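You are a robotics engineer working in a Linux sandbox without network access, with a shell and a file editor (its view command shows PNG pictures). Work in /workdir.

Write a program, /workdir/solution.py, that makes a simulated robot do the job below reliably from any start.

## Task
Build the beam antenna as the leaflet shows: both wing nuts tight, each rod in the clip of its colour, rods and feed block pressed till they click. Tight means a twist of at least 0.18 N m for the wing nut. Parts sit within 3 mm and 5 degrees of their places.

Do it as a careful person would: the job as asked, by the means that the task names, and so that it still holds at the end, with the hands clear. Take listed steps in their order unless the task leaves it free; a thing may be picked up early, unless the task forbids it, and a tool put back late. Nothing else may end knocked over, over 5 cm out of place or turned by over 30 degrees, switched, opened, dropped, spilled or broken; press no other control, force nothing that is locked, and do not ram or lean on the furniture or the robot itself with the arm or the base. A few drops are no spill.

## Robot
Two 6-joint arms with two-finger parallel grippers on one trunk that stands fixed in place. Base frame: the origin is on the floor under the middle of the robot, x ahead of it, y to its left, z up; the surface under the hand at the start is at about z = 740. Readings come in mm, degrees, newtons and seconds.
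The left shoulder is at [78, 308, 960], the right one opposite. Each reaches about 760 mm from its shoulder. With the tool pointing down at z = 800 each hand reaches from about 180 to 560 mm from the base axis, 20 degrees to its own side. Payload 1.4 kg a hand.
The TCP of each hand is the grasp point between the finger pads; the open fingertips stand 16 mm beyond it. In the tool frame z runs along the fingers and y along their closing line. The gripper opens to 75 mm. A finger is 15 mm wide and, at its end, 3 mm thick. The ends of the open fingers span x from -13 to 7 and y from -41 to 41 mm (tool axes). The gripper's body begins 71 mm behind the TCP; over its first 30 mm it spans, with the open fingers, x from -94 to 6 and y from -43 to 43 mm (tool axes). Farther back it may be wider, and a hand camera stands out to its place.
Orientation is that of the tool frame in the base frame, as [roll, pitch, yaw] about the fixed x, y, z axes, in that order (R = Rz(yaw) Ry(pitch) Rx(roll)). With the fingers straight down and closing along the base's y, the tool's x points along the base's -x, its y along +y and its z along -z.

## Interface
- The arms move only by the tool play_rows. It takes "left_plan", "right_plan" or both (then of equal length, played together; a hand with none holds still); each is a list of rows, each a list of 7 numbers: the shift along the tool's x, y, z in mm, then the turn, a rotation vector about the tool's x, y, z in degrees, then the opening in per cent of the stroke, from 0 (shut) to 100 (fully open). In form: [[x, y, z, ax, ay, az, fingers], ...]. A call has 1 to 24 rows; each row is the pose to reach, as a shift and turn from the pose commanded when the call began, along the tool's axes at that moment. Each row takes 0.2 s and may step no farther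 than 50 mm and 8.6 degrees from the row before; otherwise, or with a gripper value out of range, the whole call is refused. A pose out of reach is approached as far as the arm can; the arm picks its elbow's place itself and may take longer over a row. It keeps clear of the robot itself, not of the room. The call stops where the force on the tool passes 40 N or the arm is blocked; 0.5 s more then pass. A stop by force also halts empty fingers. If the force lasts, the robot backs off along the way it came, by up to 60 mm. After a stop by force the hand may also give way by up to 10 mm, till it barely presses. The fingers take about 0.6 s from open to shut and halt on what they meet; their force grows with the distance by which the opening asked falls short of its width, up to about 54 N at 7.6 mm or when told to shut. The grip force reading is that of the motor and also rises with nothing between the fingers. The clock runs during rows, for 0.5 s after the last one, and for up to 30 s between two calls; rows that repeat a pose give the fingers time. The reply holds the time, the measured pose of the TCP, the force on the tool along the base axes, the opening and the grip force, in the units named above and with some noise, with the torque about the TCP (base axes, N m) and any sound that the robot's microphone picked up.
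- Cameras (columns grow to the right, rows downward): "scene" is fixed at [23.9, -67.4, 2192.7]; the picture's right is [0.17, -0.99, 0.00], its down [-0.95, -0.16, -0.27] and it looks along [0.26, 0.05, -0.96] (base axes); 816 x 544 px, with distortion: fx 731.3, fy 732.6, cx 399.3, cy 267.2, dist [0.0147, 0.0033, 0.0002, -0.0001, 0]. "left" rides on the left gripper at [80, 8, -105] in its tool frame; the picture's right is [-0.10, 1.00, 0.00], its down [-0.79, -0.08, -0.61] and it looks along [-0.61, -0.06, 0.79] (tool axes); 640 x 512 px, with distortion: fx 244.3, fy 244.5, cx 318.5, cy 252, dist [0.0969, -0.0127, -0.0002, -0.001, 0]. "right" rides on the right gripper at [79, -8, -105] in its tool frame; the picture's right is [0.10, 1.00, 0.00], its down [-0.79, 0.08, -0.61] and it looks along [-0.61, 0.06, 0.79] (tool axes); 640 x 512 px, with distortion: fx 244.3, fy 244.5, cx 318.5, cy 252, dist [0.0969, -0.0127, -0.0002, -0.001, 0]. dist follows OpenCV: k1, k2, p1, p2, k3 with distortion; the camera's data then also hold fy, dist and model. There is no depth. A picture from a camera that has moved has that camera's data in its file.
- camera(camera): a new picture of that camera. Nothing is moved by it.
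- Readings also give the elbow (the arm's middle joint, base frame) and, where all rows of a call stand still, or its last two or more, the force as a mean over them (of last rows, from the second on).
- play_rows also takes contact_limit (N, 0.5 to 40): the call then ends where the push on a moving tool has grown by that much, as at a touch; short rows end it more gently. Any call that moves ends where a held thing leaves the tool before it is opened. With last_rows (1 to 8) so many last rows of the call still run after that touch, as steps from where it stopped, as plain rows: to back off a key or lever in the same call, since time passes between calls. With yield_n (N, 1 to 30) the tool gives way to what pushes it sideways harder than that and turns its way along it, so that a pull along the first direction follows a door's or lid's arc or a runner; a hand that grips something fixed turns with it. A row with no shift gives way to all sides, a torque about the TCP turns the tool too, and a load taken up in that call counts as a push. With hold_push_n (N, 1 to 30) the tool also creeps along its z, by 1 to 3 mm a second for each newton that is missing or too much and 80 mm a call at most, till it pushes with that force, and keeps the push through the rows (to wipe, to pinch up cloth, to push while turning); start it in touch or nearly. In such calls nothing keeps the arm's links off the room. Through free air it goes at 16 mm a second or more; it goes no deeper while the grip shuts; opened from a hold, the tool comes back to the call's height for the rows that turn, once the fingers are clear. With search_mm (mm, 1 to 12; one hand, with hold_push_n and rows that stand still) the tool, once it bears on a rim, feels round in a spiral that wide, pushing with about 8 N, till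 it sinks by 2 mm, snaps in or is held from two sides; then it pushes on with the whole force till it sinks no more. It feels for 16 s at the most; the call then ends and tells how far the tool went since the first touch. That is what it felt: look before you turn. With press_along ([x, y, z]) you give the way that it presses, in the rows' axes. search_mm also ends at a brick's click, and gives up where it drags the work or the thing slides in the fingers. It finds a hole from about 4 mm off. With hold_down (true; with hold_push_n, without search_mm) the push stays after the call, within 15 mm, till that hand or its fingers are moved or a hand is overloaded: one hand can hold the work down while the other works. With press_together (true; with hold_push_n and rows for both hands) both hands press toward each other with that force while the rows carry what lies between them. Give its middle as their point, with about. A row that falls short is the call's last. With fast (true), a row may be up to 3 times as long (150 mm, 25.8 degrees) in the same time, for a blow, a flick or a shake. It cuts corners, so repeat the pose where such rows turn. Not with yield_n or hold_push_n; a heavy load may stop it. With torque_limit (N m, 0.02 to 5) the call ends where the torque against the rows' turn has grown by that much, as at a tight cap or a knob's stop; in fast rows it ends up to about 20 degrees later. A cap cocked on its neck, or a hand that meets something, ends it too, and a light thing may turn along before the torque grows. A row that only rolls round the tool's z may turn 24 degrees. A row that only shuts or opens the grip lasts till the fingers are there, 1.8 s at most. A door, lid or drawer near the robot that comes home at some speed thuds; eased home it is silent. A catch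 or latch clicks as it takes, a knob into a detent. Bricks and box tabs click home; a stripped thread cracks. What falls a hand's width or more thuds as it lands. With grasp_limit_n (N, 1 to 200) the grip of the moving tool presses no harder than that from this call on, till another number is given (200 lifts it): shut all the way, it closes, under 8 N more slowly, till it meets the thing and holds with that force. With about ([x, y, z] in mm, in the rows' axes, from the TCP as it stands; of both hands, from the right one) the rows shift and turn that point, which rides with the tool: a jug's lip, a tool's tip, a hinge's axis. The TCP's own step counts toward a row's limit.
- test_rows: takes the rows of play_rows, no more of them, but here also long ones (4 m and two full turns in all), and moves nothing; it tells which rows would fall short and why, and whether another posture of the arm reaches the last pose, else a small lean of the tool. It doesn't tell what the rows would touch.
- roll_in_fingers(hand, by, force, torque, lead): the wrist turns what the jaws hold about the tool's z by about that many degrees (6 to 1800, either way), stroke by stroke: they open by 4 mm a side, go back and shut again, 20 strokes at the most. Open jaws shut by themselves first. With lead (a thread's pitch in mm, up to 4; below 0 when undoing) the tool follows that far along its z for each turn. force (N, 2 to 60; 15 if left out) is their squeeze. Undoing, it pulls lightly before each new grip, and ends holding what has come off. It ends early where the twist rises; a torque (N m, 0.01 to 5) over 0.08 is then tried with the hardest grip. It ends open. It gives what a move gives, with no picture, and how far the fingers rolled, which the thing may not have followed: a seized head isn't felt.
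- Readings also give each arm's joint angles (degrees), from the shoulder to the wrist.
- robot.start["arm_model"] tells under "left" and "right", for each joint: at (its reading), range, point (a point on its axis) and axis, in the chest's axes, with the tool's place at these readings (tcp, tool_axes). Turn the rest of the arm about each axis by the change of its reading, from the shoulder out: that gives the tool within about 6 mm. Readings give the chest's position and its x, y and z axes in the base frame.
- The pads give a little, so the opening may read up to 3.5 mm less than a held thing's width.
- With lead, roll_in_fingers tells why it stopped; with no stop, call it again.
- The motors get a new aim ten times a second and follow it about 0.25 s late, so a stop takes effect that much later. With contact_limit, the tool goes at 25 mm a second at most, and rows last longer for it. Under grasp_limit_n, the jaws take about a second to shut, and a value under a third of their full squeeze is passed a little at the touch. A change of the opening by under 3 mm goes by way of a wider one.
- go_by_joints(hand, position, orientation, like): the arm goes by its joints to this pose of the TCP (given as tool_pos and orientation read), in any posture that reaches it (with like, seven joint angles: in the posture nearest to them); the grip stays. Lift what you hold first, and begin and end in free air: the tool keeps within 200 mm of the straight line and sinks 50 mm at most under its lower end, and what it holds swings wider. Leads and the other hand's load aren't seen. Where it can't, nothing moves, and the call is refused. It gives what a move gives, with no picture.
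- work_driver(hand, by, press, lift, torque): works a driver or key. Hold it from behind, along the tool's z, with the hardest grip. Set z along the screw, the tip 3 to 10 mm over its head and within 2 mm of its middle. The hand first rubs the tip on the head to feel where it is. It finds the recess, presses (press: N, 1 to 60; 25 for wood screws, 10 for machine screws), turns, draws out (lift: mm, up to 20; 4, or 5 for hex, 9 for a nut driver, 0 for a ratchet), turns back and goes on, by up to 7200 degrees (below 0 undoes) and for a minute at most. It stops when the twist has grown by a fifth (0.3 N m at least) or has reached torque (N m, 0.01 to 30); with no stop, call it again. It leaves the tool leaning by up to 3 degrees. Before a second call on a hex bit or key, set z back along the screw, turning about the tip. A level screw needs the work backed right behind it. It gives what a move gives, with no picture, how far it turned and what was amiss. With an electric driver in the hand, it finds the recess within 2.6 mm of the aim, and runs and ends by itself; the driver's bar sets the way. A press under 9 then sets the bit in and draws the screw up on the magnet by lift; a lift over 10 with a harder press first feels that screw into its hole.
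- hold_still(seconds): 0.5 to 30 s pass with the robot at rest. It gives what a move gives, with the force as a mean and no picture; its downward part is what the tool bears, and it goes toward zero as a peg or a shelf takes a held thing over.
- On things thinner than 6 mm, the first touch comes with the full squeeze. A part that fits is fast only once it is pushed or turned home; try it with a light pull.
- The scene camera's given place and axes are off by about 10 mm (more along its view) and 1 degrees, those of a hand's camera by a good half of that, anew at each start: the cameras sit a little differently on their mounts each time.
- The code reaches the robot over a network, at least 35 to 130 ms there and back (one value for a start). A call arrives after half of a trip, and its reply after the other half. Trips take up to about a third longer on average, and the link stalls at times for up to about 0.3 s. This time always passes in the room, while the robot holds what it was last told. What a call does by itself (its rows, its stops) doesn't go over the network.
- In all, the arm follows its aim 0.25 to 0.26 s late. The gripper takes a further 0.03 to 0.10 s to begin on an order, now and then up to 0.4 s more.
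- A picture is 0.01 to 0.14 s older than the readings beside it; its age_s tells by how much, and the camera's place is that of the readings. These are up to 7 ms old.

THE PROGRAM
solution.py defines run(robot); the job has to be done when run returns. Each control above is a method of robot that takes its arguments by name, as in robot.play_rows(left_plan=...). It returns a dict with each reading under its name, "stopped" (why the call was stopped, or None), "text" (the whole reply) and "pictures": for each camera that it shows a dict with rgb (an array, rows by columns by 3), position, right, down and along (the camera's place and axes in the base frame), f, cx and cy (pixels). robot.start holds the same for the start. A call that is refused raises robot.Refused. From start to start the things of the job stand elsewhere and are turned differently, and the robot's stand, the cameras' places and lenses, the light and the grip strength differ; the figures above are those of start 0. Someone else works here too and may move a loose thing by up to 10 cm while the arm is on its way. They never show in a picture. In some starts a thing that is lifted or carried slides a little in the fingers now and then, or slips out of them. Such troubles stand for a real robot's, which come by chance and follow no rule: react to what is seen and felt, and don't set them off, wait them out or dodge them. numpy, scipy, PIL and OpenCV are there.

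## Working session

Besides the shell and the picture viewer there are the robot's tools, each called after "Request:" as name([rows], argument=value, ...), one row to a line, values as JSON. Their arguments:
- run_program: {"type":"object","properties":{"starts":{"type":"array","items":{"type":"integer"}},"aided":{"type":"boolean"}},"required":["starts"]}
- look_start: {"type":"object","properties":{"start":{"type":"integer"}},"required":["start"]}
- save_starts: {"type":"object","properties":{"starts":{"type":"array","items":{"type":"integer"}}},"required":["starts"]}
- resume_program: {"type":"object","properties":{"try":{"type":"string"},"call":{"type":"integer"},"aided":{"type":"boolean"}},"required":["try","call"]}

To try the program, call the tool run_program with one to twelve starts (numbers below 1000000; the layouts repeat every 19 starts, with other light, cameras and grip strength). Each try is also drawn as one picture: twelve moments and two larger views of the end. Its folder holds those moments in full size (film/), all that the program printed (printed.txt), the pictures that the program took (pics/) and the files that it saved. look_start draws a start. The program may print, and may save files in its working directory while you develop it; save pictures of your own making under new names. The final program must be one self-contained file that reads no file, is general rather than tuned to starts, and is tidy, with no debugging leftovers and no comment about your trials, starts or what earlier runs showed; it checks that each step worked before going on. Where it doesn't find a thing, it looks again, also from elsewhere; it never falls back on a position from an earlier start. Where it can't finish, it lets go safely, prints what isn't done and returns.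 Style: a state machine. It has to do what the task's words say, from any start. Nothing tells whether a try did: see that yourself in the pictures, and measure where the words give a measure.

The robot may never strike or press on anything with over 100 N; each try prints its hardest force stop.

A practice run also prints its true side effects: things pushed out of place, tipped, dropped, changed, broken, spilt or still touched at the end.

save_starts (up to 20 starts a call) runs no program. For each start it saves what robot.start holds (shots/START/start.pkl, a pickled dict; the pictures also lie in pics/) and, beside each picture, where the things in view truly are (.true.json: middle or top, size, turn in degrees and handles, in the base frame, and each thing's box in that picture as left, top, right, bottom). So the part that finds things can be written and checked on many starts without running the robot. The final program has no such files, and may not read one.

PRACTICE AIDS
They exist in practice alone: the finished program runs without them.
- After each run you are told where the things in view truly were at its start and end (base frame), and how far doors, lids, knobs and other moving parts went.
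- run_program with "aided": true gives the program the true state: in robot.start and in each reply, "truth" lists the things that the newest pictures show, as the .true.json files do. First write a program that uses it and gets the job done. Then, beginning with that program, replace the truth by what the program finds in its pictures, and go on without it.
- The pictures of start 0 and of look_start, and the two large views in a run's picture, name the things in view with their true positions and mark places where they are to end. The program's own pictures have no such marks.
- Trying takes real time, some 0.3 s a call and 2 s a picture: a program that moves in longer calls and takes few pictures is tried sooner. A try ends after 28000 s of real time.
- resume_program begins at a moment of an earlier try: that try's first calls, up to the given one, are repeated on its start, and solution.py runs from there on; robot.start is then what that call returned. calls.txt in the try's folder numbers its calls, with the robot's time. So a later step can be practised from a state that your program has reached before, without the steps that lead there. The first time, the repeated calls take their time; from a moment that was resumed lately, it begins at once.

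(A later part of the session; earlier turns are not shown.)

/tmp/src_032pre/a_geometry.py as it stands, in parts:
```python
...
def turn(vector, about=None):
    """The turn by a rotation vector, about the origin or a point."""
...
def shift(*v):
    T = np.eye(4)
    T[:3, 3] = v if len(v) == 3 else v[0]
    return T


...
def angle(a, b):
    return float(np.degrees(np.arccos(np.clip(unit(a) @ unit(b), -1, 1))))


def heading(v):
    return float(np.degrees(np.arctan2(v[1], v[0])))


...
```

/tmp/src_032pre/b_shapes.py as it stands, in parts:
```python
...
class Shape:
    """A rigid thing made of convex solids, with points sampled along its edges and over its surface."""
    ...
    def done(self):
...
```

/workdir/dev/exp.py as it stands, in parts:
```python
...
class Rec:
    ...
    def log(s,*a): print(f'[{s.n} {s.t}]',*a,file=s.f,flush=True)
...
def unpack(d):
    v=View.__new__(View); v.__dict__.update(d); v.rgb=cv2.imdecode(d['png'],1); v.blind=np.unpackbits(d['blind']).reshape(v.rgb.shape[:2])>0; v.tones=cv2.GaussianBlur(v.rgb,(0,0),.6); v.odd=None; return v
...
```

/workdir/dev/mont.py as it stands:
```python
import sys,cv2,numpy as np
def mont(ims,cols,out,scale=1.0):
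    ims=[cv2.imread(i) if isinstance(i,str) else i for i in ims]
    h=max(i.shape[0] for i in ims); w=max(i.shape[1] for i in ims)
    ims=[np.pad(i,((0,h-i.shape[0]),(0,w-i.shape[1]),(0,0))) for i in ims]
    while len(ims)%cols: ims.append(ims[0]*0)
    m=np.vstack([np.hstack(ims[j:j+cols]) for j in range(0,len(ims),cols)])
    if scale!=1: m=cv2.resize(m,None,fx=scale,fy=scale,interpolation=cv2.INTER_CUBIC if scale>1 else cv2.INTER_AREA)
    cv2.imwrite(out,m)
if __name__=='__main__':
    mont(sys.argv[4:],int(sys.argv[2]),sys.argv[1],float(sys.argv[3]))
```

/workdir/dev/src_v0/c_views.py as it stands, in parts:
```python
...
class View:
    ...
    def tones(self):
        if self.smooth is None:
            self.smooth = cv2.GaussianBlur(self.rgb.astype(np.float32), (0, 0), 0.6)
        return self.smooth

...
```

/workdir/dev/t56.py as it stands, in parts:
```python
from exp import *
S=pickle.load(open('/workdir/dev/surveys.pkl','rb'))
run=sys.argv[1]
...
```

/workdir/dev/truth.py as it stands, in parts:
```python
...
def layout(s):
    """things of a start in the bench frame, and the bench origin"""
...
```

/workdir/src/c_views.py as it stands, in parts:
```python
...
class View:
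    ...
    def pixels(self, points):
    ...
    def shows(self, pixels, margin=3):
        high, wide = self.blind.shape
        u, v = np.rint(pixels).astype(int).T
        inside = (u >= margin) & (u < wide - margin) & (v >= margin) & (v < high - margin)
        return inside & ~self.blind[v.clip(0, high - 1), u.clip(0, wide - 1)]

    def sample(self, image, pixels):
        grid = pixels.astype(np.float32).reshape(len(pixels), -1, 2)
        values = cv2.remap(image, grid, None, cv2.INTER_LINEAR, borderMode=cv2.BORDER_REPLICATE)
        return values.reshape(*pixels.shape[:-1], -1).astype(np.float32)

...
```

View /workdir/v/s.png

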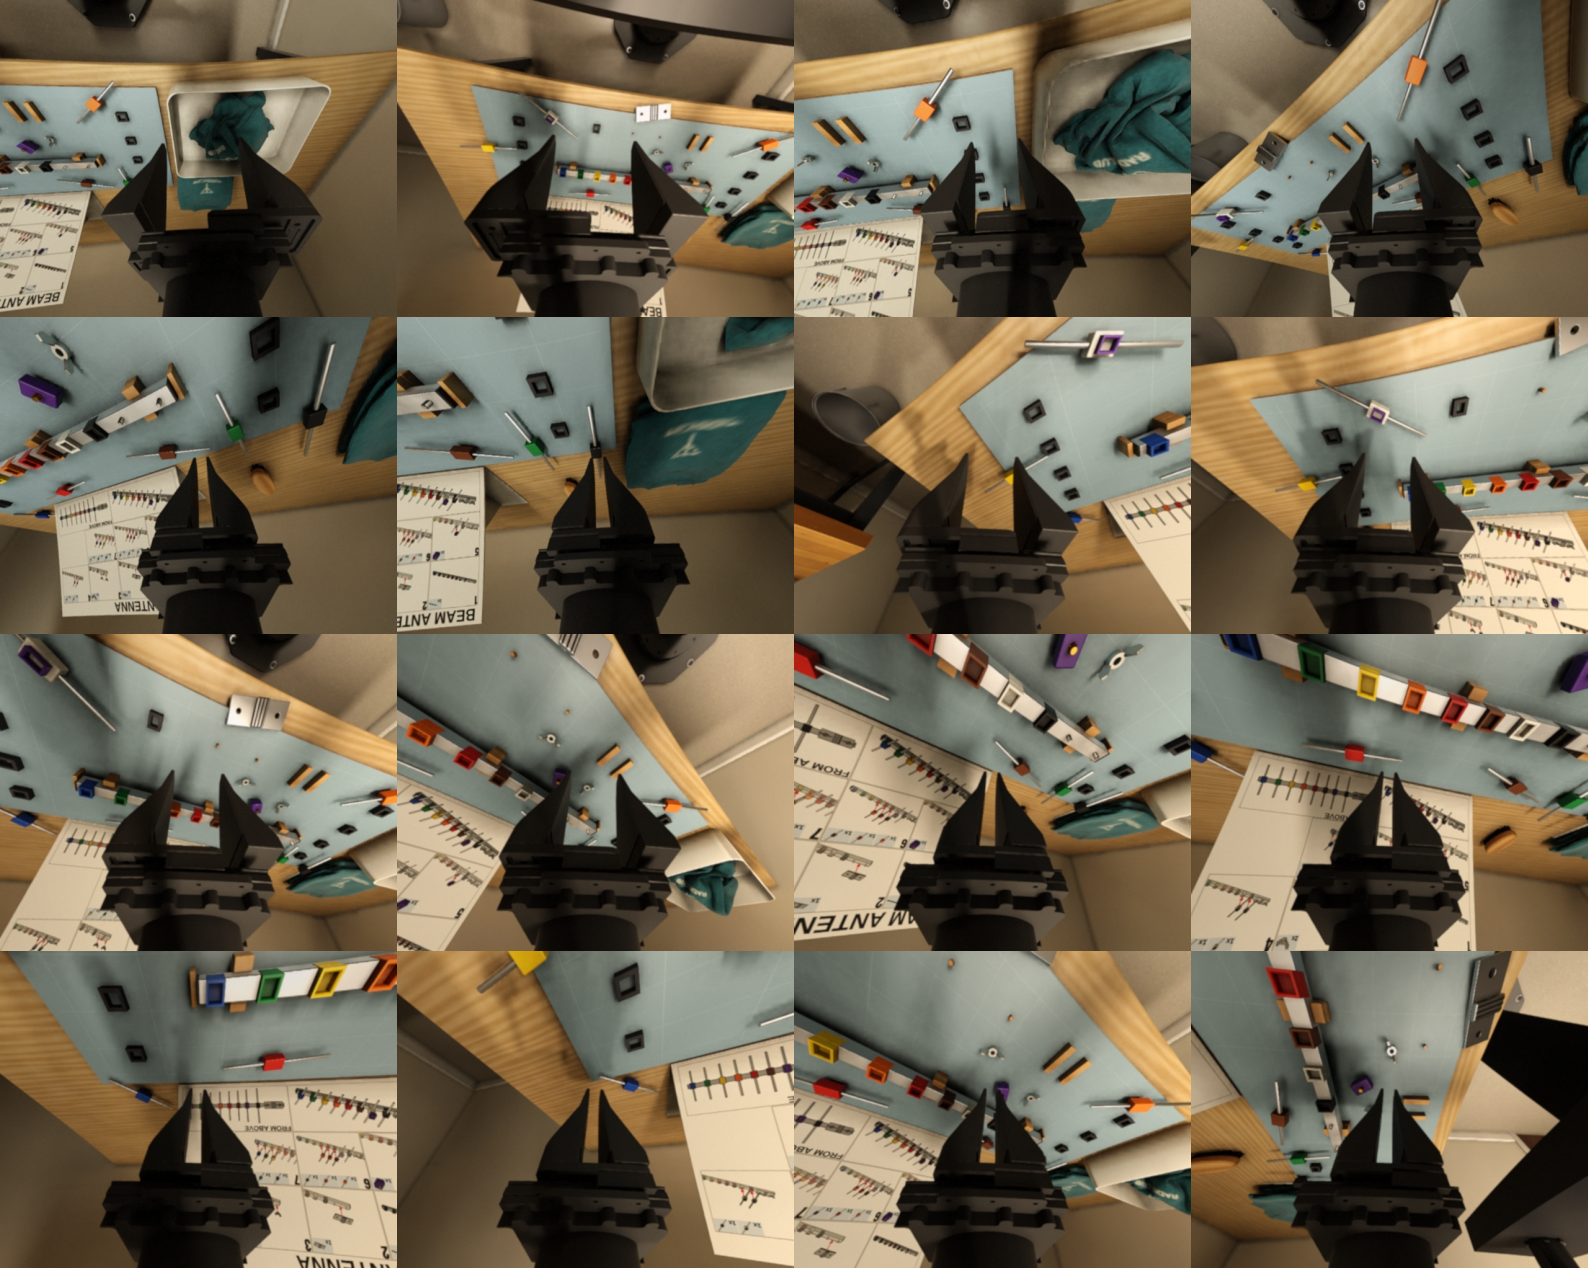

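```bash
cd /workdir/dev; cat > t57.py <<'E'
from exp import *
S=pickle.load(open('/workdir/dev/surveys.pkl','rb'))
W,L=420,297
def leaf_pose(p): return shift(p[0],p[1],TABLE)@turn(p[2]*Z)@turn(p[3]*Y)
ys=np.r_[np.linspace(-1,1,16),np.linspace(-1,1,8),[-1]*10,[1]*10]; zs=np.r_[[0]*16,[1]*8,np.linspace(.03,.97,10),np.linspace(.03,.97,10)]
rim=np.c_[0*ys,ys*W/2,zs*L]; inward=np.repeat([Z,-Z,Y,-Y],[16,8,10,10],axis=0)
def score(V,B,p,d):
    R=Rotation.from_euler('ZY',p[:,2:4],True).as_matrix(); o=np.c_[p[:,:2],np.full(len(p),TABLE)]
    P=[(rim+s*d*inward)@R.transpose(0,2,1)+o[:,None] for s in (1,-1)]
    tot=np.zeros(len(p)); cnt=np.zeros(len(p))
    for v,im in zip(V,B):
        px=[v.pixels(q) for q in P]; ok=(v.shows(px[0].reshape(-1,2))&v.shows(px[1].reshape(-1,2))).reshape(len(p),-1)
        tot+=(np.clip(v.sample(im,px[0])-v.sample(im,px[1]),-.3,.3)[...,0]*ok).sum(1); cnt+=ok.sum(1)
    return tot,cnt
sh=Shape(6); sh.box((0,-W/2,0),(1,W/2,L)); sh=sh.done()
for run in list(S):
    V=[unpack(d) for d in S[run]]; V=[v for v in V if v.found>.55]; B=[np.log(v.tones[...,2].astype(np.float32)+8) for v in V]
    t=time.time()
    r=np.random.default_rng(0); m=np.array([185,0,0,27.]); C=np.diag(np.square([25,50,5,2.]))
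    for d in np.geomspace(30,3,12):
        p=r.multivariate_normal(m,C,200); sc,cnt=score(V,B,p,d); b=p[np.argsort(-sc)[:30]]; m,C=b.mean(0),.3*C+.8*np.cov(b.T)
    sc,cnt=score(V,B,m[None],5); t=time.time()-t
    P=leaf_pose(m); P2,f,_=fit(sh,P,V,[5,5,3,.3,3,2],(8,5,3,2),[(BOARD,np.eye(4))],pivot=P[:3,3])
    print(run,int(run.split('start')[1])%19,m.round(1),round(sc[0]/cnt[0],2),cnt[0],'| fit',round(f,2),P2[:3,3].round(1),round(heading(P2[:3,1])-90,1),round(angle(P2[:3,2],Z),1),round(t,1))
E
python t57.py
```

```text
026_start38 0 [197.4  29.5   1.1  28.1] 0.28 149.0 | fit 0.91 [193.9  30.4 745. ] 1.5 29.5 0.2
026_start39 1 [192.  -65.2  -6.3  27.1] 0.28 151.0 | fit 0.89 [187.6 -64.  744.8] -7.0 29.8 0.2
026_start40 2 [192.7 -11.7  -2.1  27.6] 0.28 170.0 | fit 0.88 [190.8 -11.  744.7] -2.4 29.2 0.2
026_start41 3 [196.5  51.7  -4.3  27.9] 0.28 147.0 | fit 0.9 [193.5  50.8 745.4] -4.1 29.8 0.2
026_start42 4 [199.5   8.7  -4.4  27.7] 0.27 209.0 | fit 0.88 [196.    8.1 744.9] -4.3 29.9 0.2
026_start43 5 [192.3 -11.1   5.3  27.2] 0.28 183.0 | fit 0.85 [188.4 -11.4 745.3] 5.6 29.8 0.2
026_start44 6 [193.6  25.4  -3.4  27.8] 0.28 149.0 | fit 0.91 [191.3  25.2 744.9] -3.4 29.8 0.2
026_start45 7 [174.5 -25.6   1.1  27. ] 0.26 204.0 | fit 0.91 [168.7 -26.4 744.8] 1.4 29.7 0.2
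026_start46 8 [202.5  40.3  -7.4  27.3] 0.28 150.0 | fit 0.9 [197.9  42.8 745.2] -7.3 29.6 0.2
026_start47 9 [198.8   6.8   2.1  27.7] 0.28 206.0 | fit 0.91 [195.    7.2 745.2] 2.1 29.9 0.2
029_start48 10 [203.6  33.1  -5.8  28.1] 0.28 149.0 | fit 0.9 [201.1  31.4 745. ] -5.7 29.6 0.2
029_start49 11 [194.   21.4  -3.6  28.2] 0.28 179.0 | fit 0.91 [190.5  20.  745.2] -3.8 29.7 0.2
029_start50 12 [178.9   2.9  -0.6  25.1] 0.26 157.0 | fit 0.9 [170.1   4.2 744.7] -0.9 29.2 0.2
029_start51 13 [186.5  -3.3  -5.2  26.5] 0.26 179.0 | fit 0.9 [180.2  -2.7 744.5] -6.1 29.0 0.2
029_start52 14 [196.1 -12.   -6.2  27.9] 0.27 235.0 | fit 0.87 [191.7 -13.7 745. ] -6.2 29.9 0.2
029_start53 15 [186.2 -33.9   2.   28.3] 0.28 196.0 | fit 0.9 [183.2 -33.9 745. ] 2.0 29.9 0.2
029_start54 16 [183.3 -17.3  -1.3  25.9] 0.27 163.0 | fit 0.92 [173.9 -16.4 744.7] -1.3 28.9 0.2
029_start55 17 [164.3 -73.1  -0.2  27.1] 0.19 198.0 | fit 0.81 [156.2 -73.8 745.1] -0.3 29.8 0.2
029_start56 18 [191.7  27.   -7.6  26.5] 0.24 180.0 | fit 0.88 [183.9  26.3 744.9] -8.1 29.9 0.2
029_start57 0 [197.7  30.5   1.1  27.5] 0.28 170.0 | fit 0.91 [193.8  30.2 745.2] 1.5 29.4 0.3
030_start58 1 [193.1 -64.8  -6.3  27.1] 0.26 203.0 | fit 0.86 [188.5 -64.1 744.5] -7.0 29.0 0.2
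030_start59 2 [193.6 -11.3  -2.2  27.3] 0.27 165.0 | fit 0.88 [190.9 -11.2 744.9] -2.5 29.2 0.2
030_start60 3 [197.6  52.1  -4.4  27.7] 0.28 174.0 | fit 0.88 [193.8  50.8 745.3] -4.1 29.8 0.2
030_start61 4 [200.1   9.2  -4.6  27.8] 0.28 237.0 | fit 0.88 [195.8   8.1 745. ] -4.3 30.0 0.2
030_start62 5 [191.7 -10.8   5.5  27.2] 0.27 189.0 | fit 0.86 [188.8 -11.3 745. ] 5.5 29.7 0.2
030_start63 6 [194.   24.9  -3.4  27.8] 0.28 150.0 | fit 0.89 [191.2  25.5 744.8] -3.3 29.7 0.2
030_start64 7 [176.  -26.2   1.1  27. ] 0.26 195.0 | fit 0.91 [168.7 -26.5 744.8] 1.4 29.6 0.2
030_start65 8 [201.7  42.1  -7.7  27.1] 0.28 126.0 | fit 0.91 [197.7  42.4 745.4] -7.3 29.8 0.2
030_start66 9 [197.5   6.2   2.2  28.3] 0.28 187.0 | fit 0.89 [195.    7.2 744.9] 2.0 29.8 0.2
030_start67 10 [203.9  32.7  -5.8  28.1] 0.28 160.0 | fit 0.91 [201.   31.5 745. ] -5.7 29.5 0.2
```

```bash
cd /workdir/dev; cat truth.py; python - <<'E'
from load import *
from truth import *
for s in range(19):
    T,b=layout(s)
    print(s,[(t['name'][:7],np.round(t['centre']).tolist(),t['size'],t['yaw']) for t in T if not any(k in t['name'] for k in('rod','nut','bracket','feed','boom','board'))])
E
grep -n "headroom\|Obstacles(" ../src/*.py
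```

```text
import glob,json,numpy as np
def layout(s):
    """things of a start in the bench frame, and the bench origin"""
    T={}
    for k in (s%19,s%19+19):
        for f in glob.glob(f'/workdir/shots/{k}/pics/*.true.json'):
            for t in json.load(open(f))['things']:
                if not any(u['name']==t['name'] and np.abs(np.subtract(u['centre'],t['centre'])).max()<15 for u in T.values()): T[len(T)]=t
    T=list(T.values()); b=np.array([t for t in T if t['name']=='antenna boom'][0]['centre'])*[1,1,0]
    return [dict(t,centre=np.array(t['centre'])-b) for t in T],b
../src/f_board.py:101:def headroom(points):
../src/f_board.py:123:        gaps = np.minimum(headroom(points) - radius if floor else np.full(radius.shape, self.FAR), self.FAR)
../src/f_board.py:162:        return Obstacles([carry(pose, shape.cloud) for shape, pose in [*self.things(without), *more]])
../src/f_parts.py:96:    peaks &= (headroom(grid + 12 * Z) > -12) & (abs(grid[..., :2]) > (14, 245)).any(-1)
../src/f_parts.py:278:    obstacles = Obstacles([carry(pose, shape.cloud) for shape, pose in things])
../src/h_route.py:124:        longest = Obstacles([SHAPES["black" if kind == "rod" else kind].cloud])
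../src/h_route.py:147:            fixture = Obstacles([FIXTURE.cloud])Traceback (most recent call last):
  File "<stdin>", line 5, in <module>
KeyError: 'size'
```

```bash
cd /workdir/dev; python - <<'E'
from load import *
from truth import *
for s in range(19):
    T,b=layout(s)
    print(s,[(t['name'][:7],np.round(t['centre']).tolist(),t.get('size'),t.get('yaw')) for t in T if not any(k in t['name'] for k in('rod','nut','bracket','feed','boom','board'))])
    print('     far parts',[(t['name'][:7],np.round(t['centre']).tolist(),t.get('yaw')) for t in T if any(k in t['name'] for k in('rod','nut','bracket','feed')) and (t['centre'][1]>370 or t['centre'][0]>110)])
E
sed -n 60,135p ../src/f_parts.py; sed -n 270,300p ../src/f_parts.py
```

```text
0 [('teal t-', [-81.0, 615.0, 778.0], None, None), ('laundry', [-85.0, 620.0, 780.0], [320.0, 240.0, 80.0], -90.0)]
     far parts [('yellow ', [133.0, -358.0, 764.0], 168.0), ('green a', [87.0, 382.0, 764.0], -104.0)]
1 [('teal t-', [-81.0, 615.0, 778.0], None, None), ('laundry', [-85.0, 620.0, 780.0], [320.0, 240.0, 80.0], -90.0)]
     far parts [('brown a', [163.0, 317.0, 752.0], -15.0)]
2 []
     far parts [('orange ', [187.0, 325.0, 750.0], 133.0), ('yellow ', [127.0, -7.0, 764.0], 179.0)]
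3 [('teal t-', [-81.0, 615.0, 778.0], None, None), ('laundry', [-85.0, 620.0, 780.0], [320.0, 240.0, 80.0], -90.0)]
     far parts [('white a', [167.0, -295.0, 756.0], 144.0)]
4 [('teal t-', [-81.0, 615.0, 778.0], None, None), ('laundry', [-85.0, 620.0, 780.0], [320.0, 240.0, 80.0], -90.0)]
     far parts []
5 [('teal t-', [-81.0, 615.0, 778.0], None, None), ('laundry', [-85.0, 620.0, 780.0], [320.0, 240.0, 80.0], -90.0)]
     far parts [('black a', [120.0, 217.0, 764.0], -180.0), ('yellow ', [153.0, -276.0, 762.0], 114.0)]
6 []
     far parts [('wing nu', [122.0, 120.0, 762.0], 75.0)]
7 []
     far parts [('brown a', [119.0, 332.0, 762.0], 162.0), ('yellow ', [136.0, -368.0, 764.0], 158.0), ('purple ', [120.0, -184.0, 767.0], -144.0)]
8 []
     far parts [('brown a', [121.0, 396.0, 764.0], -89.0), ('red ant', [127.0, -356.0, 764.0], 170.0)]
9 [('teal t-', [-81.0, 615.0, 778.0], None, None), ('laundry', [-85.0, 620.0, 780.0], [320.0, 240.0, 80.0], -90.0)]
     far parts [('red ant', [134.0, -361.0, 764.0], -170.0), ('green a', [77.0, 371.0, 764.0], -79.0), ('wing nu', [119.0, 58.0, 762.0], -37.0)]
10 []
     far parts [('white a', [179.0, -386.0, 750.0], -160.0), ('red ant', [156.0, -263.0, 754.0], 84.0), ('green a', [-1.0, 393.0, 764.0], 92.0)]
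11 []
     far parts [('yellow ', [144.0, -316.0, 764.0], -30.0), ('green a', [91.0, 378.0, 764.0], 88.0), ('wing nu', [125.0, 92.0, 762.0], -45.0)]
12 [('teal t-', [-81.0, 615.0, 778.0], None, None), ('laundry', [-85.0, 620.0, 780.0], [320.0, 240.0, 80.0], -90.0)]
     far parts [('black a', [119.0, 201.0, 764.0], 2.0), ('red ant', [132.0, -377.0, 764.0], 100.0)]
13 []
     far parts [('brown a', [132.0, 249.0, 764.0], 93.0)]
14 []
     far parts [('mast br', [-179.0, 377.0, 758.0], 164.0)]
15 [('teal t-', [-81.0, 615.0, 778.0], None, None), ('laundry', [-85.0, 620.0, 780.0], [320.0, 240.0, 80.0], -90.0)]
     far parts [('brown a', [136.0, 300.0, 764.0], -19.0)]
16 [('teal t-', [-81.0, 615.0, 778.0], None, None), ('laundry', [-85.0, 620.0, 780.0], [320.0, 240.0, 80.0], -90.0)]
     far parts [('brown a', [166.0, 320.0, 752.0], 3.0)]
17 [('teal t-', [-81.0, 615.0, 778.0], None, None), ('laundry', [-85.0, 620.0, 780.0], [320.0, 240.0, 80.0], -90.0)]
     far parts [('black a', [128.0, 391.0, 764.0], 88.0), ('blue an', [174.0, -358.0, 752.0], -40.0)]
18 []
     far parts [('brown a', [86.0, 394.0, 764.0], -96.0)]
        usual = np.linalg.norm(hues - np.median(hues, axis=0), axis=1)
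        usual = usual <= max(3 * tolerance[0], np.median(usual))
        if view.white is not None:
            usual &= hues[:, 0] < max(view.white[1] - 0.28, np.median(hues[usual, 0]))
            tolerance = np.multiply(tolerance, np.clip((view.white[1] - np.median(hues[:, 0])) / 0.75, 0.5, 1))
        rows = np.c_[lights, hues][usual][np.argsort(lights[usual])]
        curve = np.array([np.median(group, axis=0) for group in np.array_split(rows, 8)])
        view.white = curve[5] if view.white is None else view.white
        off = sum(((hue[..., k] - np.interp(light, curve[:, 0], curve[:, k + 1])) / tolerance[k]) ** 2 for k in (0, 1))
        plain = (zone & free & (off < 0.5)).astype(np.float32)
        level = (cv2.blur(plain * light, (41, 41)) + 0.01 * curve[4, 0]) / (cv2.blur(plain, (41, 41)) + 0.01)
        off += np.maximum((light - level) / 0.22, (level - light) / 0.7) ** 2 + (slope / tolerance[2]) ** 2
        off = off ** 2
        view.odd[zone & free] = (1 + 254 * off / (1 + off))[zone & free]


def filled(views, points):
    """How surely these points lie in something, by all pictures that show them, and the weight of those pictures."""
    total, weights = np.zeros(points.shape[:-1], np.float32), np.zeros(points.shape[:-1], np.float32)
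    for view in views:
        u, v = np.moveaxis(np.rint(view.pixels(points)).astype(int), -1, 0)
        high, wide = view.odd.shape
        odd = view.odd[v.clip(0, high - 1), u.clip(0, wide - 1)] * ((u >= 0) & (u < wide) & (v >= 0) & (v < high))
        weight = (odd > 0) * (250 ** 2 / ((points - view.pose[:3, 3]) ** 2).sum(-1)) ** 2
        total, weights = total + weight * np.log(0.15 + odd / 300), weights + weight
    return (np.exp((total - 0.06) / (weights + 0.06)) - 0.15) / 0.85, weights


def likely_spots(views, area):
    """Where small things stand out from the ground, the clearest first."""
    grid = np.stack(np.meshgrid(*(np.arange(low, high, 3.0) for low, high in area.T), [0], indexing="ij"), -1)[:, :, 0]
    grid[..., 2] = ground(grid)
    inside = np.mean([filled(views, grid + height * Z)[0] for height in (4, 10, 16)], axis=0).astype(np.float32)
    core, body, around = (cv2.GaussianBlur(inside, (0, 0), width) for width in (1.2, 3.5, 13))
    score = (core + body) / 2
    peaks = (score == cv2.dilate(score, np.ones((9, 9), np.uint8))) & (core > 0.3) & (score > 1.1 * around + 0.1)
    peaks &= (headroom(grid + 12 * Z) > -12) & (abs(grid[..., :2]) > (14, 245)).any(-1)
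    return grid[peaks][np.argsort((1.5 * around - score)[peaks])]


def model(kind):
    return SHAPES["blue" if kind == "rod" else kind]


def laid(kind, pose):
    """This pose raised or lowered till the part touches the ground."""
    points = carry(pose, model(kind).cloud)
    return shift(0, 0, (ground(points, -3) - points[:, 2]).max()) @ pose


@functools.lru_cache(maxsize=None)
def templates(kind):
    """For each way that a part may lie: its poses, and for each pose points inside it and a halo round it."""
    shape, core = model(kind), CORES[kind]
    inside = np.vstack([corners.mean(0) + 0.85 * (shape.cloud[shape.within(k)] - corners.mean(0))
                        for k, corners in enumerate(shape.corners)])
    cell = 3 if kind == "nut" else 7
    inside = thinned(inside - core + cell / 2, cell) + core - cell / 2
    if kind == "rod":
        inside = np.vstack([inside[abs(inside[:, 1]) < 14], core + np.outer(np.r_[-65:-17:3, 20:66:3], Y)])
    ring = 6.5 * np.array([[np.cos(t), np.sin(t), 0] for t in np.arange(8) * np.pi / 4])
    groups = []
    for rest in RESTS[kind]:
        leans = {"rod": [a * cross(rest[:3, 1], Z) for a in (-19, -10, 10, 19)],
                 "bracket": [22 * X, -22 * X, 14 * Y, -14 * Y]}.get(kind)
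        for choices in filter(None, ([0 * X], leans)):
            group = []
            for lean in choices:
                lying = turn(lean) @ rest @ shift(-core)
                halo = (carry(lying, thinned(shape.cloud, 4))[:, None] + ring).reshape(-1, 3)
                halo = halo[cKDTree(carry(lying, shape.cloud)[:, :2]).query(halo[:, :2])[0] > 4.2]
                halo = halo[np.linspace(0, len(halo) - 1, len(inside)).astype(int)]
                points = np.vstack([carry(lying, inside), halo, carry(lying, shape.hull)]).astype(np.float32)
                turns = [turn(yaw * Z) for yaw in range(0, 360, 5 if kind == "rod" else 10)]
                group += [(T @ lying, carry(T, points).astype(np.float32)) for T in turns]
            groups.append([choices is not leans, *(np.array(column) for column in zip(*group))])


def find_parts(views, names, bench, area=AREA):
    """Looks for these parts in the pictures.

    Gives the best sighting of each that was seen, and the spots where something else or nothing certain lies.
    """
    things = [item for item in bench.things() if not any(item[1] is bench.loose.get(name) for name in names)]
    obstacles = Obstacles([carry(pose, shape.cloud) for shape, pose in things])
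    for view in views:
        if view.odd is None:
            mark_odd(view, bench)
    holders = [np.array([*place, MAT]) for place in HOLDERS if (area[0] < place).all() and (place < area[1]).all()]
    spots, sightings, doubtful, wanted = list(likely_spots(views, area)), [], [], list(names)
    spots[len(names):len(names)] = holders

    def explained(spot):
        whole = not any(spot is holder for holder in holders)
        clouds = (carry(pose, shape.cloud if whole else [shape.middle]) for shape, pose in things[2:])
        return any(np.linalg.norm((cloud - spot)[:, :2], axis=1).min() < 8 for cloud in clouds)

    for thorough, queue in ((False, spots), (True, doubtful)):
        for spot in list(queue[:len(wanted) + 4] if thorough else queue[:2 * len(names) + 20]):
            if not wanted or explained(spot) or not (near := best_views(views, spot)):
                continue
            seen = recognise(near, spot, wanted, things, obstacles, thorough)
            if seen and seen.sure:
                wanted.remove(next(name for name in wanted if name.split()[0] == seen.name))
                things.append((SHAPES[seen.name], seen.pose))
            elif not thorough and (seen or not any(spot is holder for holder in holders)):
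                doubtful.append(spot)
```

```bash
cd /workdir/dev; sed -n 1,60p ../src/f_parts.py; sed -n 300,372p ../src/f_parts.py; cat ed.py; cat ../build.py; cat ../stub.py; cat drive.py
```

```text
# ---------------------------------------------------------------------------- finding the parts

AREA = np.array([[-235.0, -490], [225, 490]])


def kind_of(name):
    return "rod" if name in CLIPS else name.split()[0]


def leaning(down):
    """The pose in which this direction of a part points down."""
    down = unit(np.array(down, float))
    return inverse(frame(Y if abs(down[0]) > 0.9 else X, -down))


RESTS = {"rod": [leaning(down) for down in (-Z, X, Z)],
         "feed": [leaning(down) for down in (-Z, X, Y, (0.55, 0, 0.83))],
         "nut": [leaning(down) for down in (-Z, Y, (0, 0.92, 0.39), (0.77, 0, -0.64), Z)],
         "bracket": [leaning(down) for down in (-Z, (0.22, 0, 0.97), Y)]}
HUB = np.array(list(itertools.product((-8, 8), (-12, -9, 9, 12), (11, 16, 21))), float)
HUES = {"brown": 196, "red": 220, "orange": 173, "yellow": 142, "green": 78, "blue": -11, "feed": 281}
RARITY = {"rod": (0, 0.01, 0.03), "feed": (0, 0.02, 0.05), "nut": (0, 0.02, 0.08), "bracket": (0, 0.1, 0.05)}
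CORES = {"rod": 15.8 * Z, "feed": 15 * Z, "nut": 8 * Z, "bracket": 4 * Z}


@dataclasses.dataclass
class Sighting:
    """A part that was recognised, how well it matched, and by how much it beat other ways of lying."""
    name: str
    pose: np.ndarray
    score: float
    margin: float = 0.0

    @property
    def sure(self):
        return self.score > 0.58 and self.margin > 0.08


def mark_odd(view, bench):
    """Notes how unlike the bare mat or table each pixel is, from 1 to 255, or 0 where that cannot be told."""
    red, green, blue = np.log(cv2.GaussianBlur(view.rgb.astype(np.float32), (0, 0), 1) + 10).transpose(2, 0, 1)
    light, hue = (red + green + blue) / 3, np.dstack([blue - red, 2 * green - red - blue])
    high, wide = light.shape
    grid = np.stack(np.meshgrid(np.arange(0, wide, 8) + 3.5, np.arange(0, high, 8) + 3.5), -1)
    spots = [cv2.resize(view.on_level(grid, z).reshape(*grid.shape[:2], 3).astype(np.float32), (wide, high))[..., :2]
             for z in (MAT, TABLE)]
    top, foot = (np.maximum(MAT_LOW - spot, spot - MAT_HIGH).max(2) for spot in spots)
    view.behind_hand, view.blind = view.blind, view.blind | view.covered([(bench.assembly, bench.boom)], 2)
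    free = ~(view.blind | view.covered([(BOARD, np.eye(4))], 2) | (grown(top < 0, 2) & grown(top > 0, 2)))
    free &= ((top < 0) | ~grown(foot < 0, 2)) & (spots[1][..., 0] > AREA[0, 0])
    slope = cv2.erode(cv2.dilate(np.hypot(*np.gradient(light)), np.ones((5, 5))), np.ones((7, 7)))
    view.odd, view.white = np.zeros(light.shape, np.uint8), None
    for zone, sample, tolerance in ((top < 0, top < -3, (0.1, 0.1, 0.05)),
                                    (top > 0, (top > 3) & (foot < 35), (0.25, 0.2, 0.1))):
        lights, hues = light[sample & free][::5], hue[sample & free][::5]
        if len(lights) < 60:
            continue
        usual = np.linalg.norm(hues - np.median(hues, axis=0), axis=1)
                doubtful.append(spot)
            sightings += [seen] * bool(seen)
    found = {}
    for seen in sorted(sightings, key=lambda r: -r.score - r.sure):
        free = [name for name in names if name.split()[0] == seen.name and name not in found]
        core = carry(seen.pose, CORES[kind_of(seen.name)])
        if free and all(norm(core - carry(r.pose, CORES[kind_of(r.name)])) > 16 for r in found.values()):
            found[free[0]] = seen
    return found, [spot for spot in doubtful if not explained(spot)]


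def strange_edges(view, things):
    """For each pixel, the distance to the nearest edge that no known thing explains."""
    known = np.zeros(view.blind.shape, bool)
    for k, (shape, pose) in enumerate(things):
        index = view.visible(shape, pose, things[:k] + things[k + 1:])
        points = shape.outline(carry(inverse(pose), view.pose[:3, 3]))[0][index]
        points = np.vstack([points + step * shape.along[index] for step in np.linspace(-1.5, 1.5, 7)])
        u, v = np.rint(view.pixels(carry(pose, points))).astype(int).T
        known[v.clip(0, len(known) - 1), u.clip(0, len(known[0]) - 1)] = True
    tones = (110 * np.log1p(cv2.GaussianBlur(view.rgb, (0, 0), 0.9) / 30)).astype(np.uint8)
    plain = (cv2.Canny(tones, 50, 70, L2gradient=True) == 0) | grown(known, 2) | view.blind
    return cv2.distanceTransform(plain.astype(np.uint8), cv2.DIST_L2, 3)


def tumbles(views, name, things, low, high, count):
    """So many poses at any slant, with the core in this box, that put most of a part's edges on strange ones."""
    random, core, corner = np.random.default_rng(0), CORES[kind_of(name)], low - [60, 40, 20]
    grid = np.stack(np.meshgrid(*map(np.arange, corner, high + [60, 40, 26], [2] * 3), indexing="ij"), -1)
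    total, counts = np.zeros((2, *grid.shape[:3]), np.float32)
    for view in views:
        distances = strange_edges(view, things)
        for k, layer in enumerate(grid):
            pixels, scale = view.pixels(layer), np.linalg.norm(layer - view.pose[:3, 3], axis=2) / view.lens[0, 0]
            shown = view.shows(pixels.reshape(-1, 2)).reshape(scale.shape)
            total[k] += shown / (1 + (view.sample(distances, pixels)[..., 0] * scale / 1.3) ** 2)
            counts[k] += shown
    space = (total / (counts + 1.5)) ** 2 * (grid[..., 2] > ground(grid))
    odds = (gaussian_filter(space, 4).astype(float) ** 3 * ((grid > low) & (grid < high)).all(-1)).ravel()
    places = grid.reshape(-1, 3)[random.choice(len(odds), 48000, p=odds / odds.sum())]
    turns, probes = Rotation.random(len(places), random), random.choice(shape_of(name).point, 120) - core
    for scatter, kept in ((0, 4000), (1, 2000), (0.7, 1000), (0.5, 600), (0.3, count)):
        parents = np.arange(48000) % len(places)
        steps = random.normal(0, scatter, (len(parents), 6)) * (np.arange(len(parents)) >= len(places))[:, None]
        places = places[parents] + 4 * steps[:, :3]
        turns = Rotation.from_rotvec(10 * steps[:, 3:], True) * turns[parents]
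        axes = turns.as_matrix()
        cells = np.array([np.rint(((axes @ probe + places - corner) / 2)).astype(np.int32) for probe in probes])
        order = np.argsort(-space.take(cells @ (np.array(space.strides) // space.itemsize), mode="clip").sum(0))
        sorts = np.floor(np.c_[places / 10, axes[:, :, 2] / 0.6, abs(axes[:, :, 1]) / 0.4])[order]
        best = order[np.sort(np.unique(sorts, axis=0, return_index=True)[1])[:kept]]
        places, turns = places[best], turns[best]
    return [shift(place) @ turn(vector) @ shift(-core) for place, vector in zip(places, turns.as_rotvec(True))]


def find_fallen(views, name, bench, area, likely):
    """Looks for a part that has fallen onto the boom or leans against it, perhaps at one of these likely poses."""
    def tried(pose):
        near = best_views(views, carry(pose, CORES[kind]) - 12 * Z)
        return judge(near, kind, pose, [3, 3, 3, 8, 8, 8], [name], things, obstacles)

    kind, things, obstacles, random = kind_of(name), bench.things(), bench.obstacles(), np.random.default_rng(0)
    views, core, ends = list(map(copy.copy, views)), shift(CORES[kind]), np.clip(area[:, 1], -280, 280) + [-10, 10]
    for view in views:
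        view.blind, view.odd = view.behind_hand, (~view.behind_hand).astype(np.uint8)
    starts = tumbles(views, name, things, np.array([-70, ends[0], MAT + 8]), np.array([70, ends[1], 835]), 150)
    results = [tried(pose) for pose in (*likely, *starts)]
    for rank in random.choice([0, 0, 0, 1, 1, 2, 3, 4, 5, 6, 7, 8], 150):
        pose = sorted(results, key=lambda r: -r.score)[rank].pose @ core
        degrees = random.choice([0, 30, -30, 60, -60, 90, -90, 180])
        roll = degrees * (Y if kind == "rod" else random.choice([X, X, Y, Z]))
        results.append(tried(nudge(pose @ turn(roll), random.normal(0, [2, 2, 2, 3, 3, 3])) @ inverse(core)))
    return winner(results)
class F:
    def __init__(s,n):
        import glob; s.p=glob.glob(f'/workdir/src/{n}*.py')[0]; s.s=open(s.p).read()
    def rep(s,a,b):
        assert s.s.count(a)==1,(s.s.count(a),a); s.s=s.s.replace(a,b); return s
    def cut(s,a,b,new):
        assert s.s.count(a)==1,(s.s.count(a),a); i=s.s.index(a); j=s.s.index(b,i); s.s=s.s[:i]+new+s.s[j:]; return s
    def __enter__(s): return s
    def __exit__(s,*e):
        if not e[0]: open(s.p,'w').write(s.s)
"""concatenates src/*.py into out/solution.py without the note() lines"""
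import glob,re,os,ast
s=''.join(open(f).read() for f in sorted(glob.glob('/workdir/src/*.py')))
s=re.sub(r'(?m)^ *note\(.*\n','',s)
os.makedirs('/workdir/out',exist_ok=True); open('/workdir/out/solution.py','w').write(s); tree=ast.parse(s)
words=re.findall(r'\w+',s)
import collections; c=collections.Counter(words)
defs=[n.name for n in ast.walk(tree) if isinstance(n,(ast.FunctionDef,ast.ClassDef))]+[t.id for n in tree.body if isinstance(n,ast.Assign) for x in n.targets for t in ast.walk(x) if isinstance(t,ast.Name)]
print(len(s.splitlines()),'lines; used once:',[d for d in defs if c[d]<2])
for f in ast.walk(tree):
    if isinstance(f,ast.FunctionDef):
        st={n.id for n in ast.walk(f) if isinstance(n,ast.Name) and isinstance(n.ctx,ast.Store)}|{a.arg for a in f.args.args}; ld={n.id for n in ast.walk(f) if isinstance(n,ast.Name) and isinstance(n.ctx,ast.Load)}
        if u:=st-ld-{'_','self'}: print('unused',f.name,u)
print('long:',[i+1 for i,l in enumerate(s.splitlines()) if len(l)>120])
import sys; sys.path.insert(0,'/workdir/dev'); from drive import driver; run=driver()
"""runs the real state machine with logs and checkpoints"""
from exp import *
import resource
class Stop(BaseException): pass
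def install(R,stop=None):
    def log(*a):
        if a[0]=='STATE':
            st,b=a[1:]; R.log('==',st.name,b.name if st.name not in('CHOOSE','SEEK') else '',f'cpu {time.process_time():.0f}')
            if st.name in('CHOOSE','TIGHTEN','INSERT','START_NUT','SEEK','CARRY'): save(R,b,st)
            if R.truth and st.name in('CHOOSE','TIGHTEN','INSERT','SEEK') and b.name: R.log('   truth',*truth_of(R,b.name))
            if stop and stop(b,st): raise Stop
            return
        if a[0]=='look':
            v=a[-1]; a=a[:-1]; b=R.builder; keep(v,dict(n=R.n,name=b.name,load=b.arm.load,loose=dict(b.bench.loose),boom=b.bench.boom,mounted=dict(b.bench.mounted),opening=b.arm.opening))
        if a[0]=='TROUBLE' and not isinstance(a[1],Trouble): R.log(traceback.format_exc()); R.events.insert(0,f'{R.n}:CRASH {a[1]!r}')
        if a[0] in('TROUBLE','LOST'): R.events.append(f"{R.n}:{a[0][0]} {str(a[1])[:50]}")
        R.log('  ',*a)
    LOG[0]=log; R.events=[]
def truth_of(R,name):
    k={'bracket':'bracket','feed':'feed'}.get(name,name.split()[0]); b=R.origin
    return [((np.array(t['centre'])-b).tolist(),t['yaw'],t['tilt']) for t in R.truth if k in t['name']]
def save(R,b,st):
    tabs={k:(g.places,g.table) for k,g in b.grasps.items()}; r=b.route; views=b.views; d=None
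    for g in b.grasps.values(): g.places=g.table=None
    for a in b.arms: a.robot=None; a.reply={k:v for k,v in a.reply.items() if k not in('pictures','truth')}
    b.robot=None; b.views=[]; b.route=r and (r.name,r.early,r.away_from)
    os.makedirs('cp',exist_ok=True); pickle.dump((b,st),open(f'cp/{R.n}.pkl','wb'))
    for k,g in b.grasps.items(): g.places,g.table=tabs[k]
    for a in b.arms: a.robot=R
    b.robot=R; b.route=r; b.views=views
def load_cp(path,R=None):
    b,st=pickle.load(open(path,'rb')); b.robot=R
    for a in b.arms: a.robot=R
    if b.route and b.route[0] in b.todo:
        n,early,away=b.route; b.route=Route(b.grasps[kind_of(n)],b.bench,n,b.todo[:b.todo.index(n)] if early else (),away)
    else: b.route=None
    return b,st
def driver(resume=None,stop=None):
    def run(robot):
        R=Rec(robot); install(R,stop); s=int(os.getcwd().split('start')[-1]); st=State.LOCATE
        from truth import layout
        R.origin=layout(s)[1]; R.events=[]
        try:
            if resume: b,st=load_cp(f'/workdir/runs/{resume[0]}/cp/{resume[1]}.pkl',R); R.n=resume[1]
            else: b=Builder(R)
            R.builder=b; b.run(st)
        except Stop: print('stopped')
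        except Exception: R.log(traceback.format_exc()); print(traceback.format_exc()[-400:])
        R.save(); print('cpu',round(time.process_time()),'MB',resource.getrusage(0).ru_maxrss//1024,*R.events[:6],sep=' ')
    return run
```

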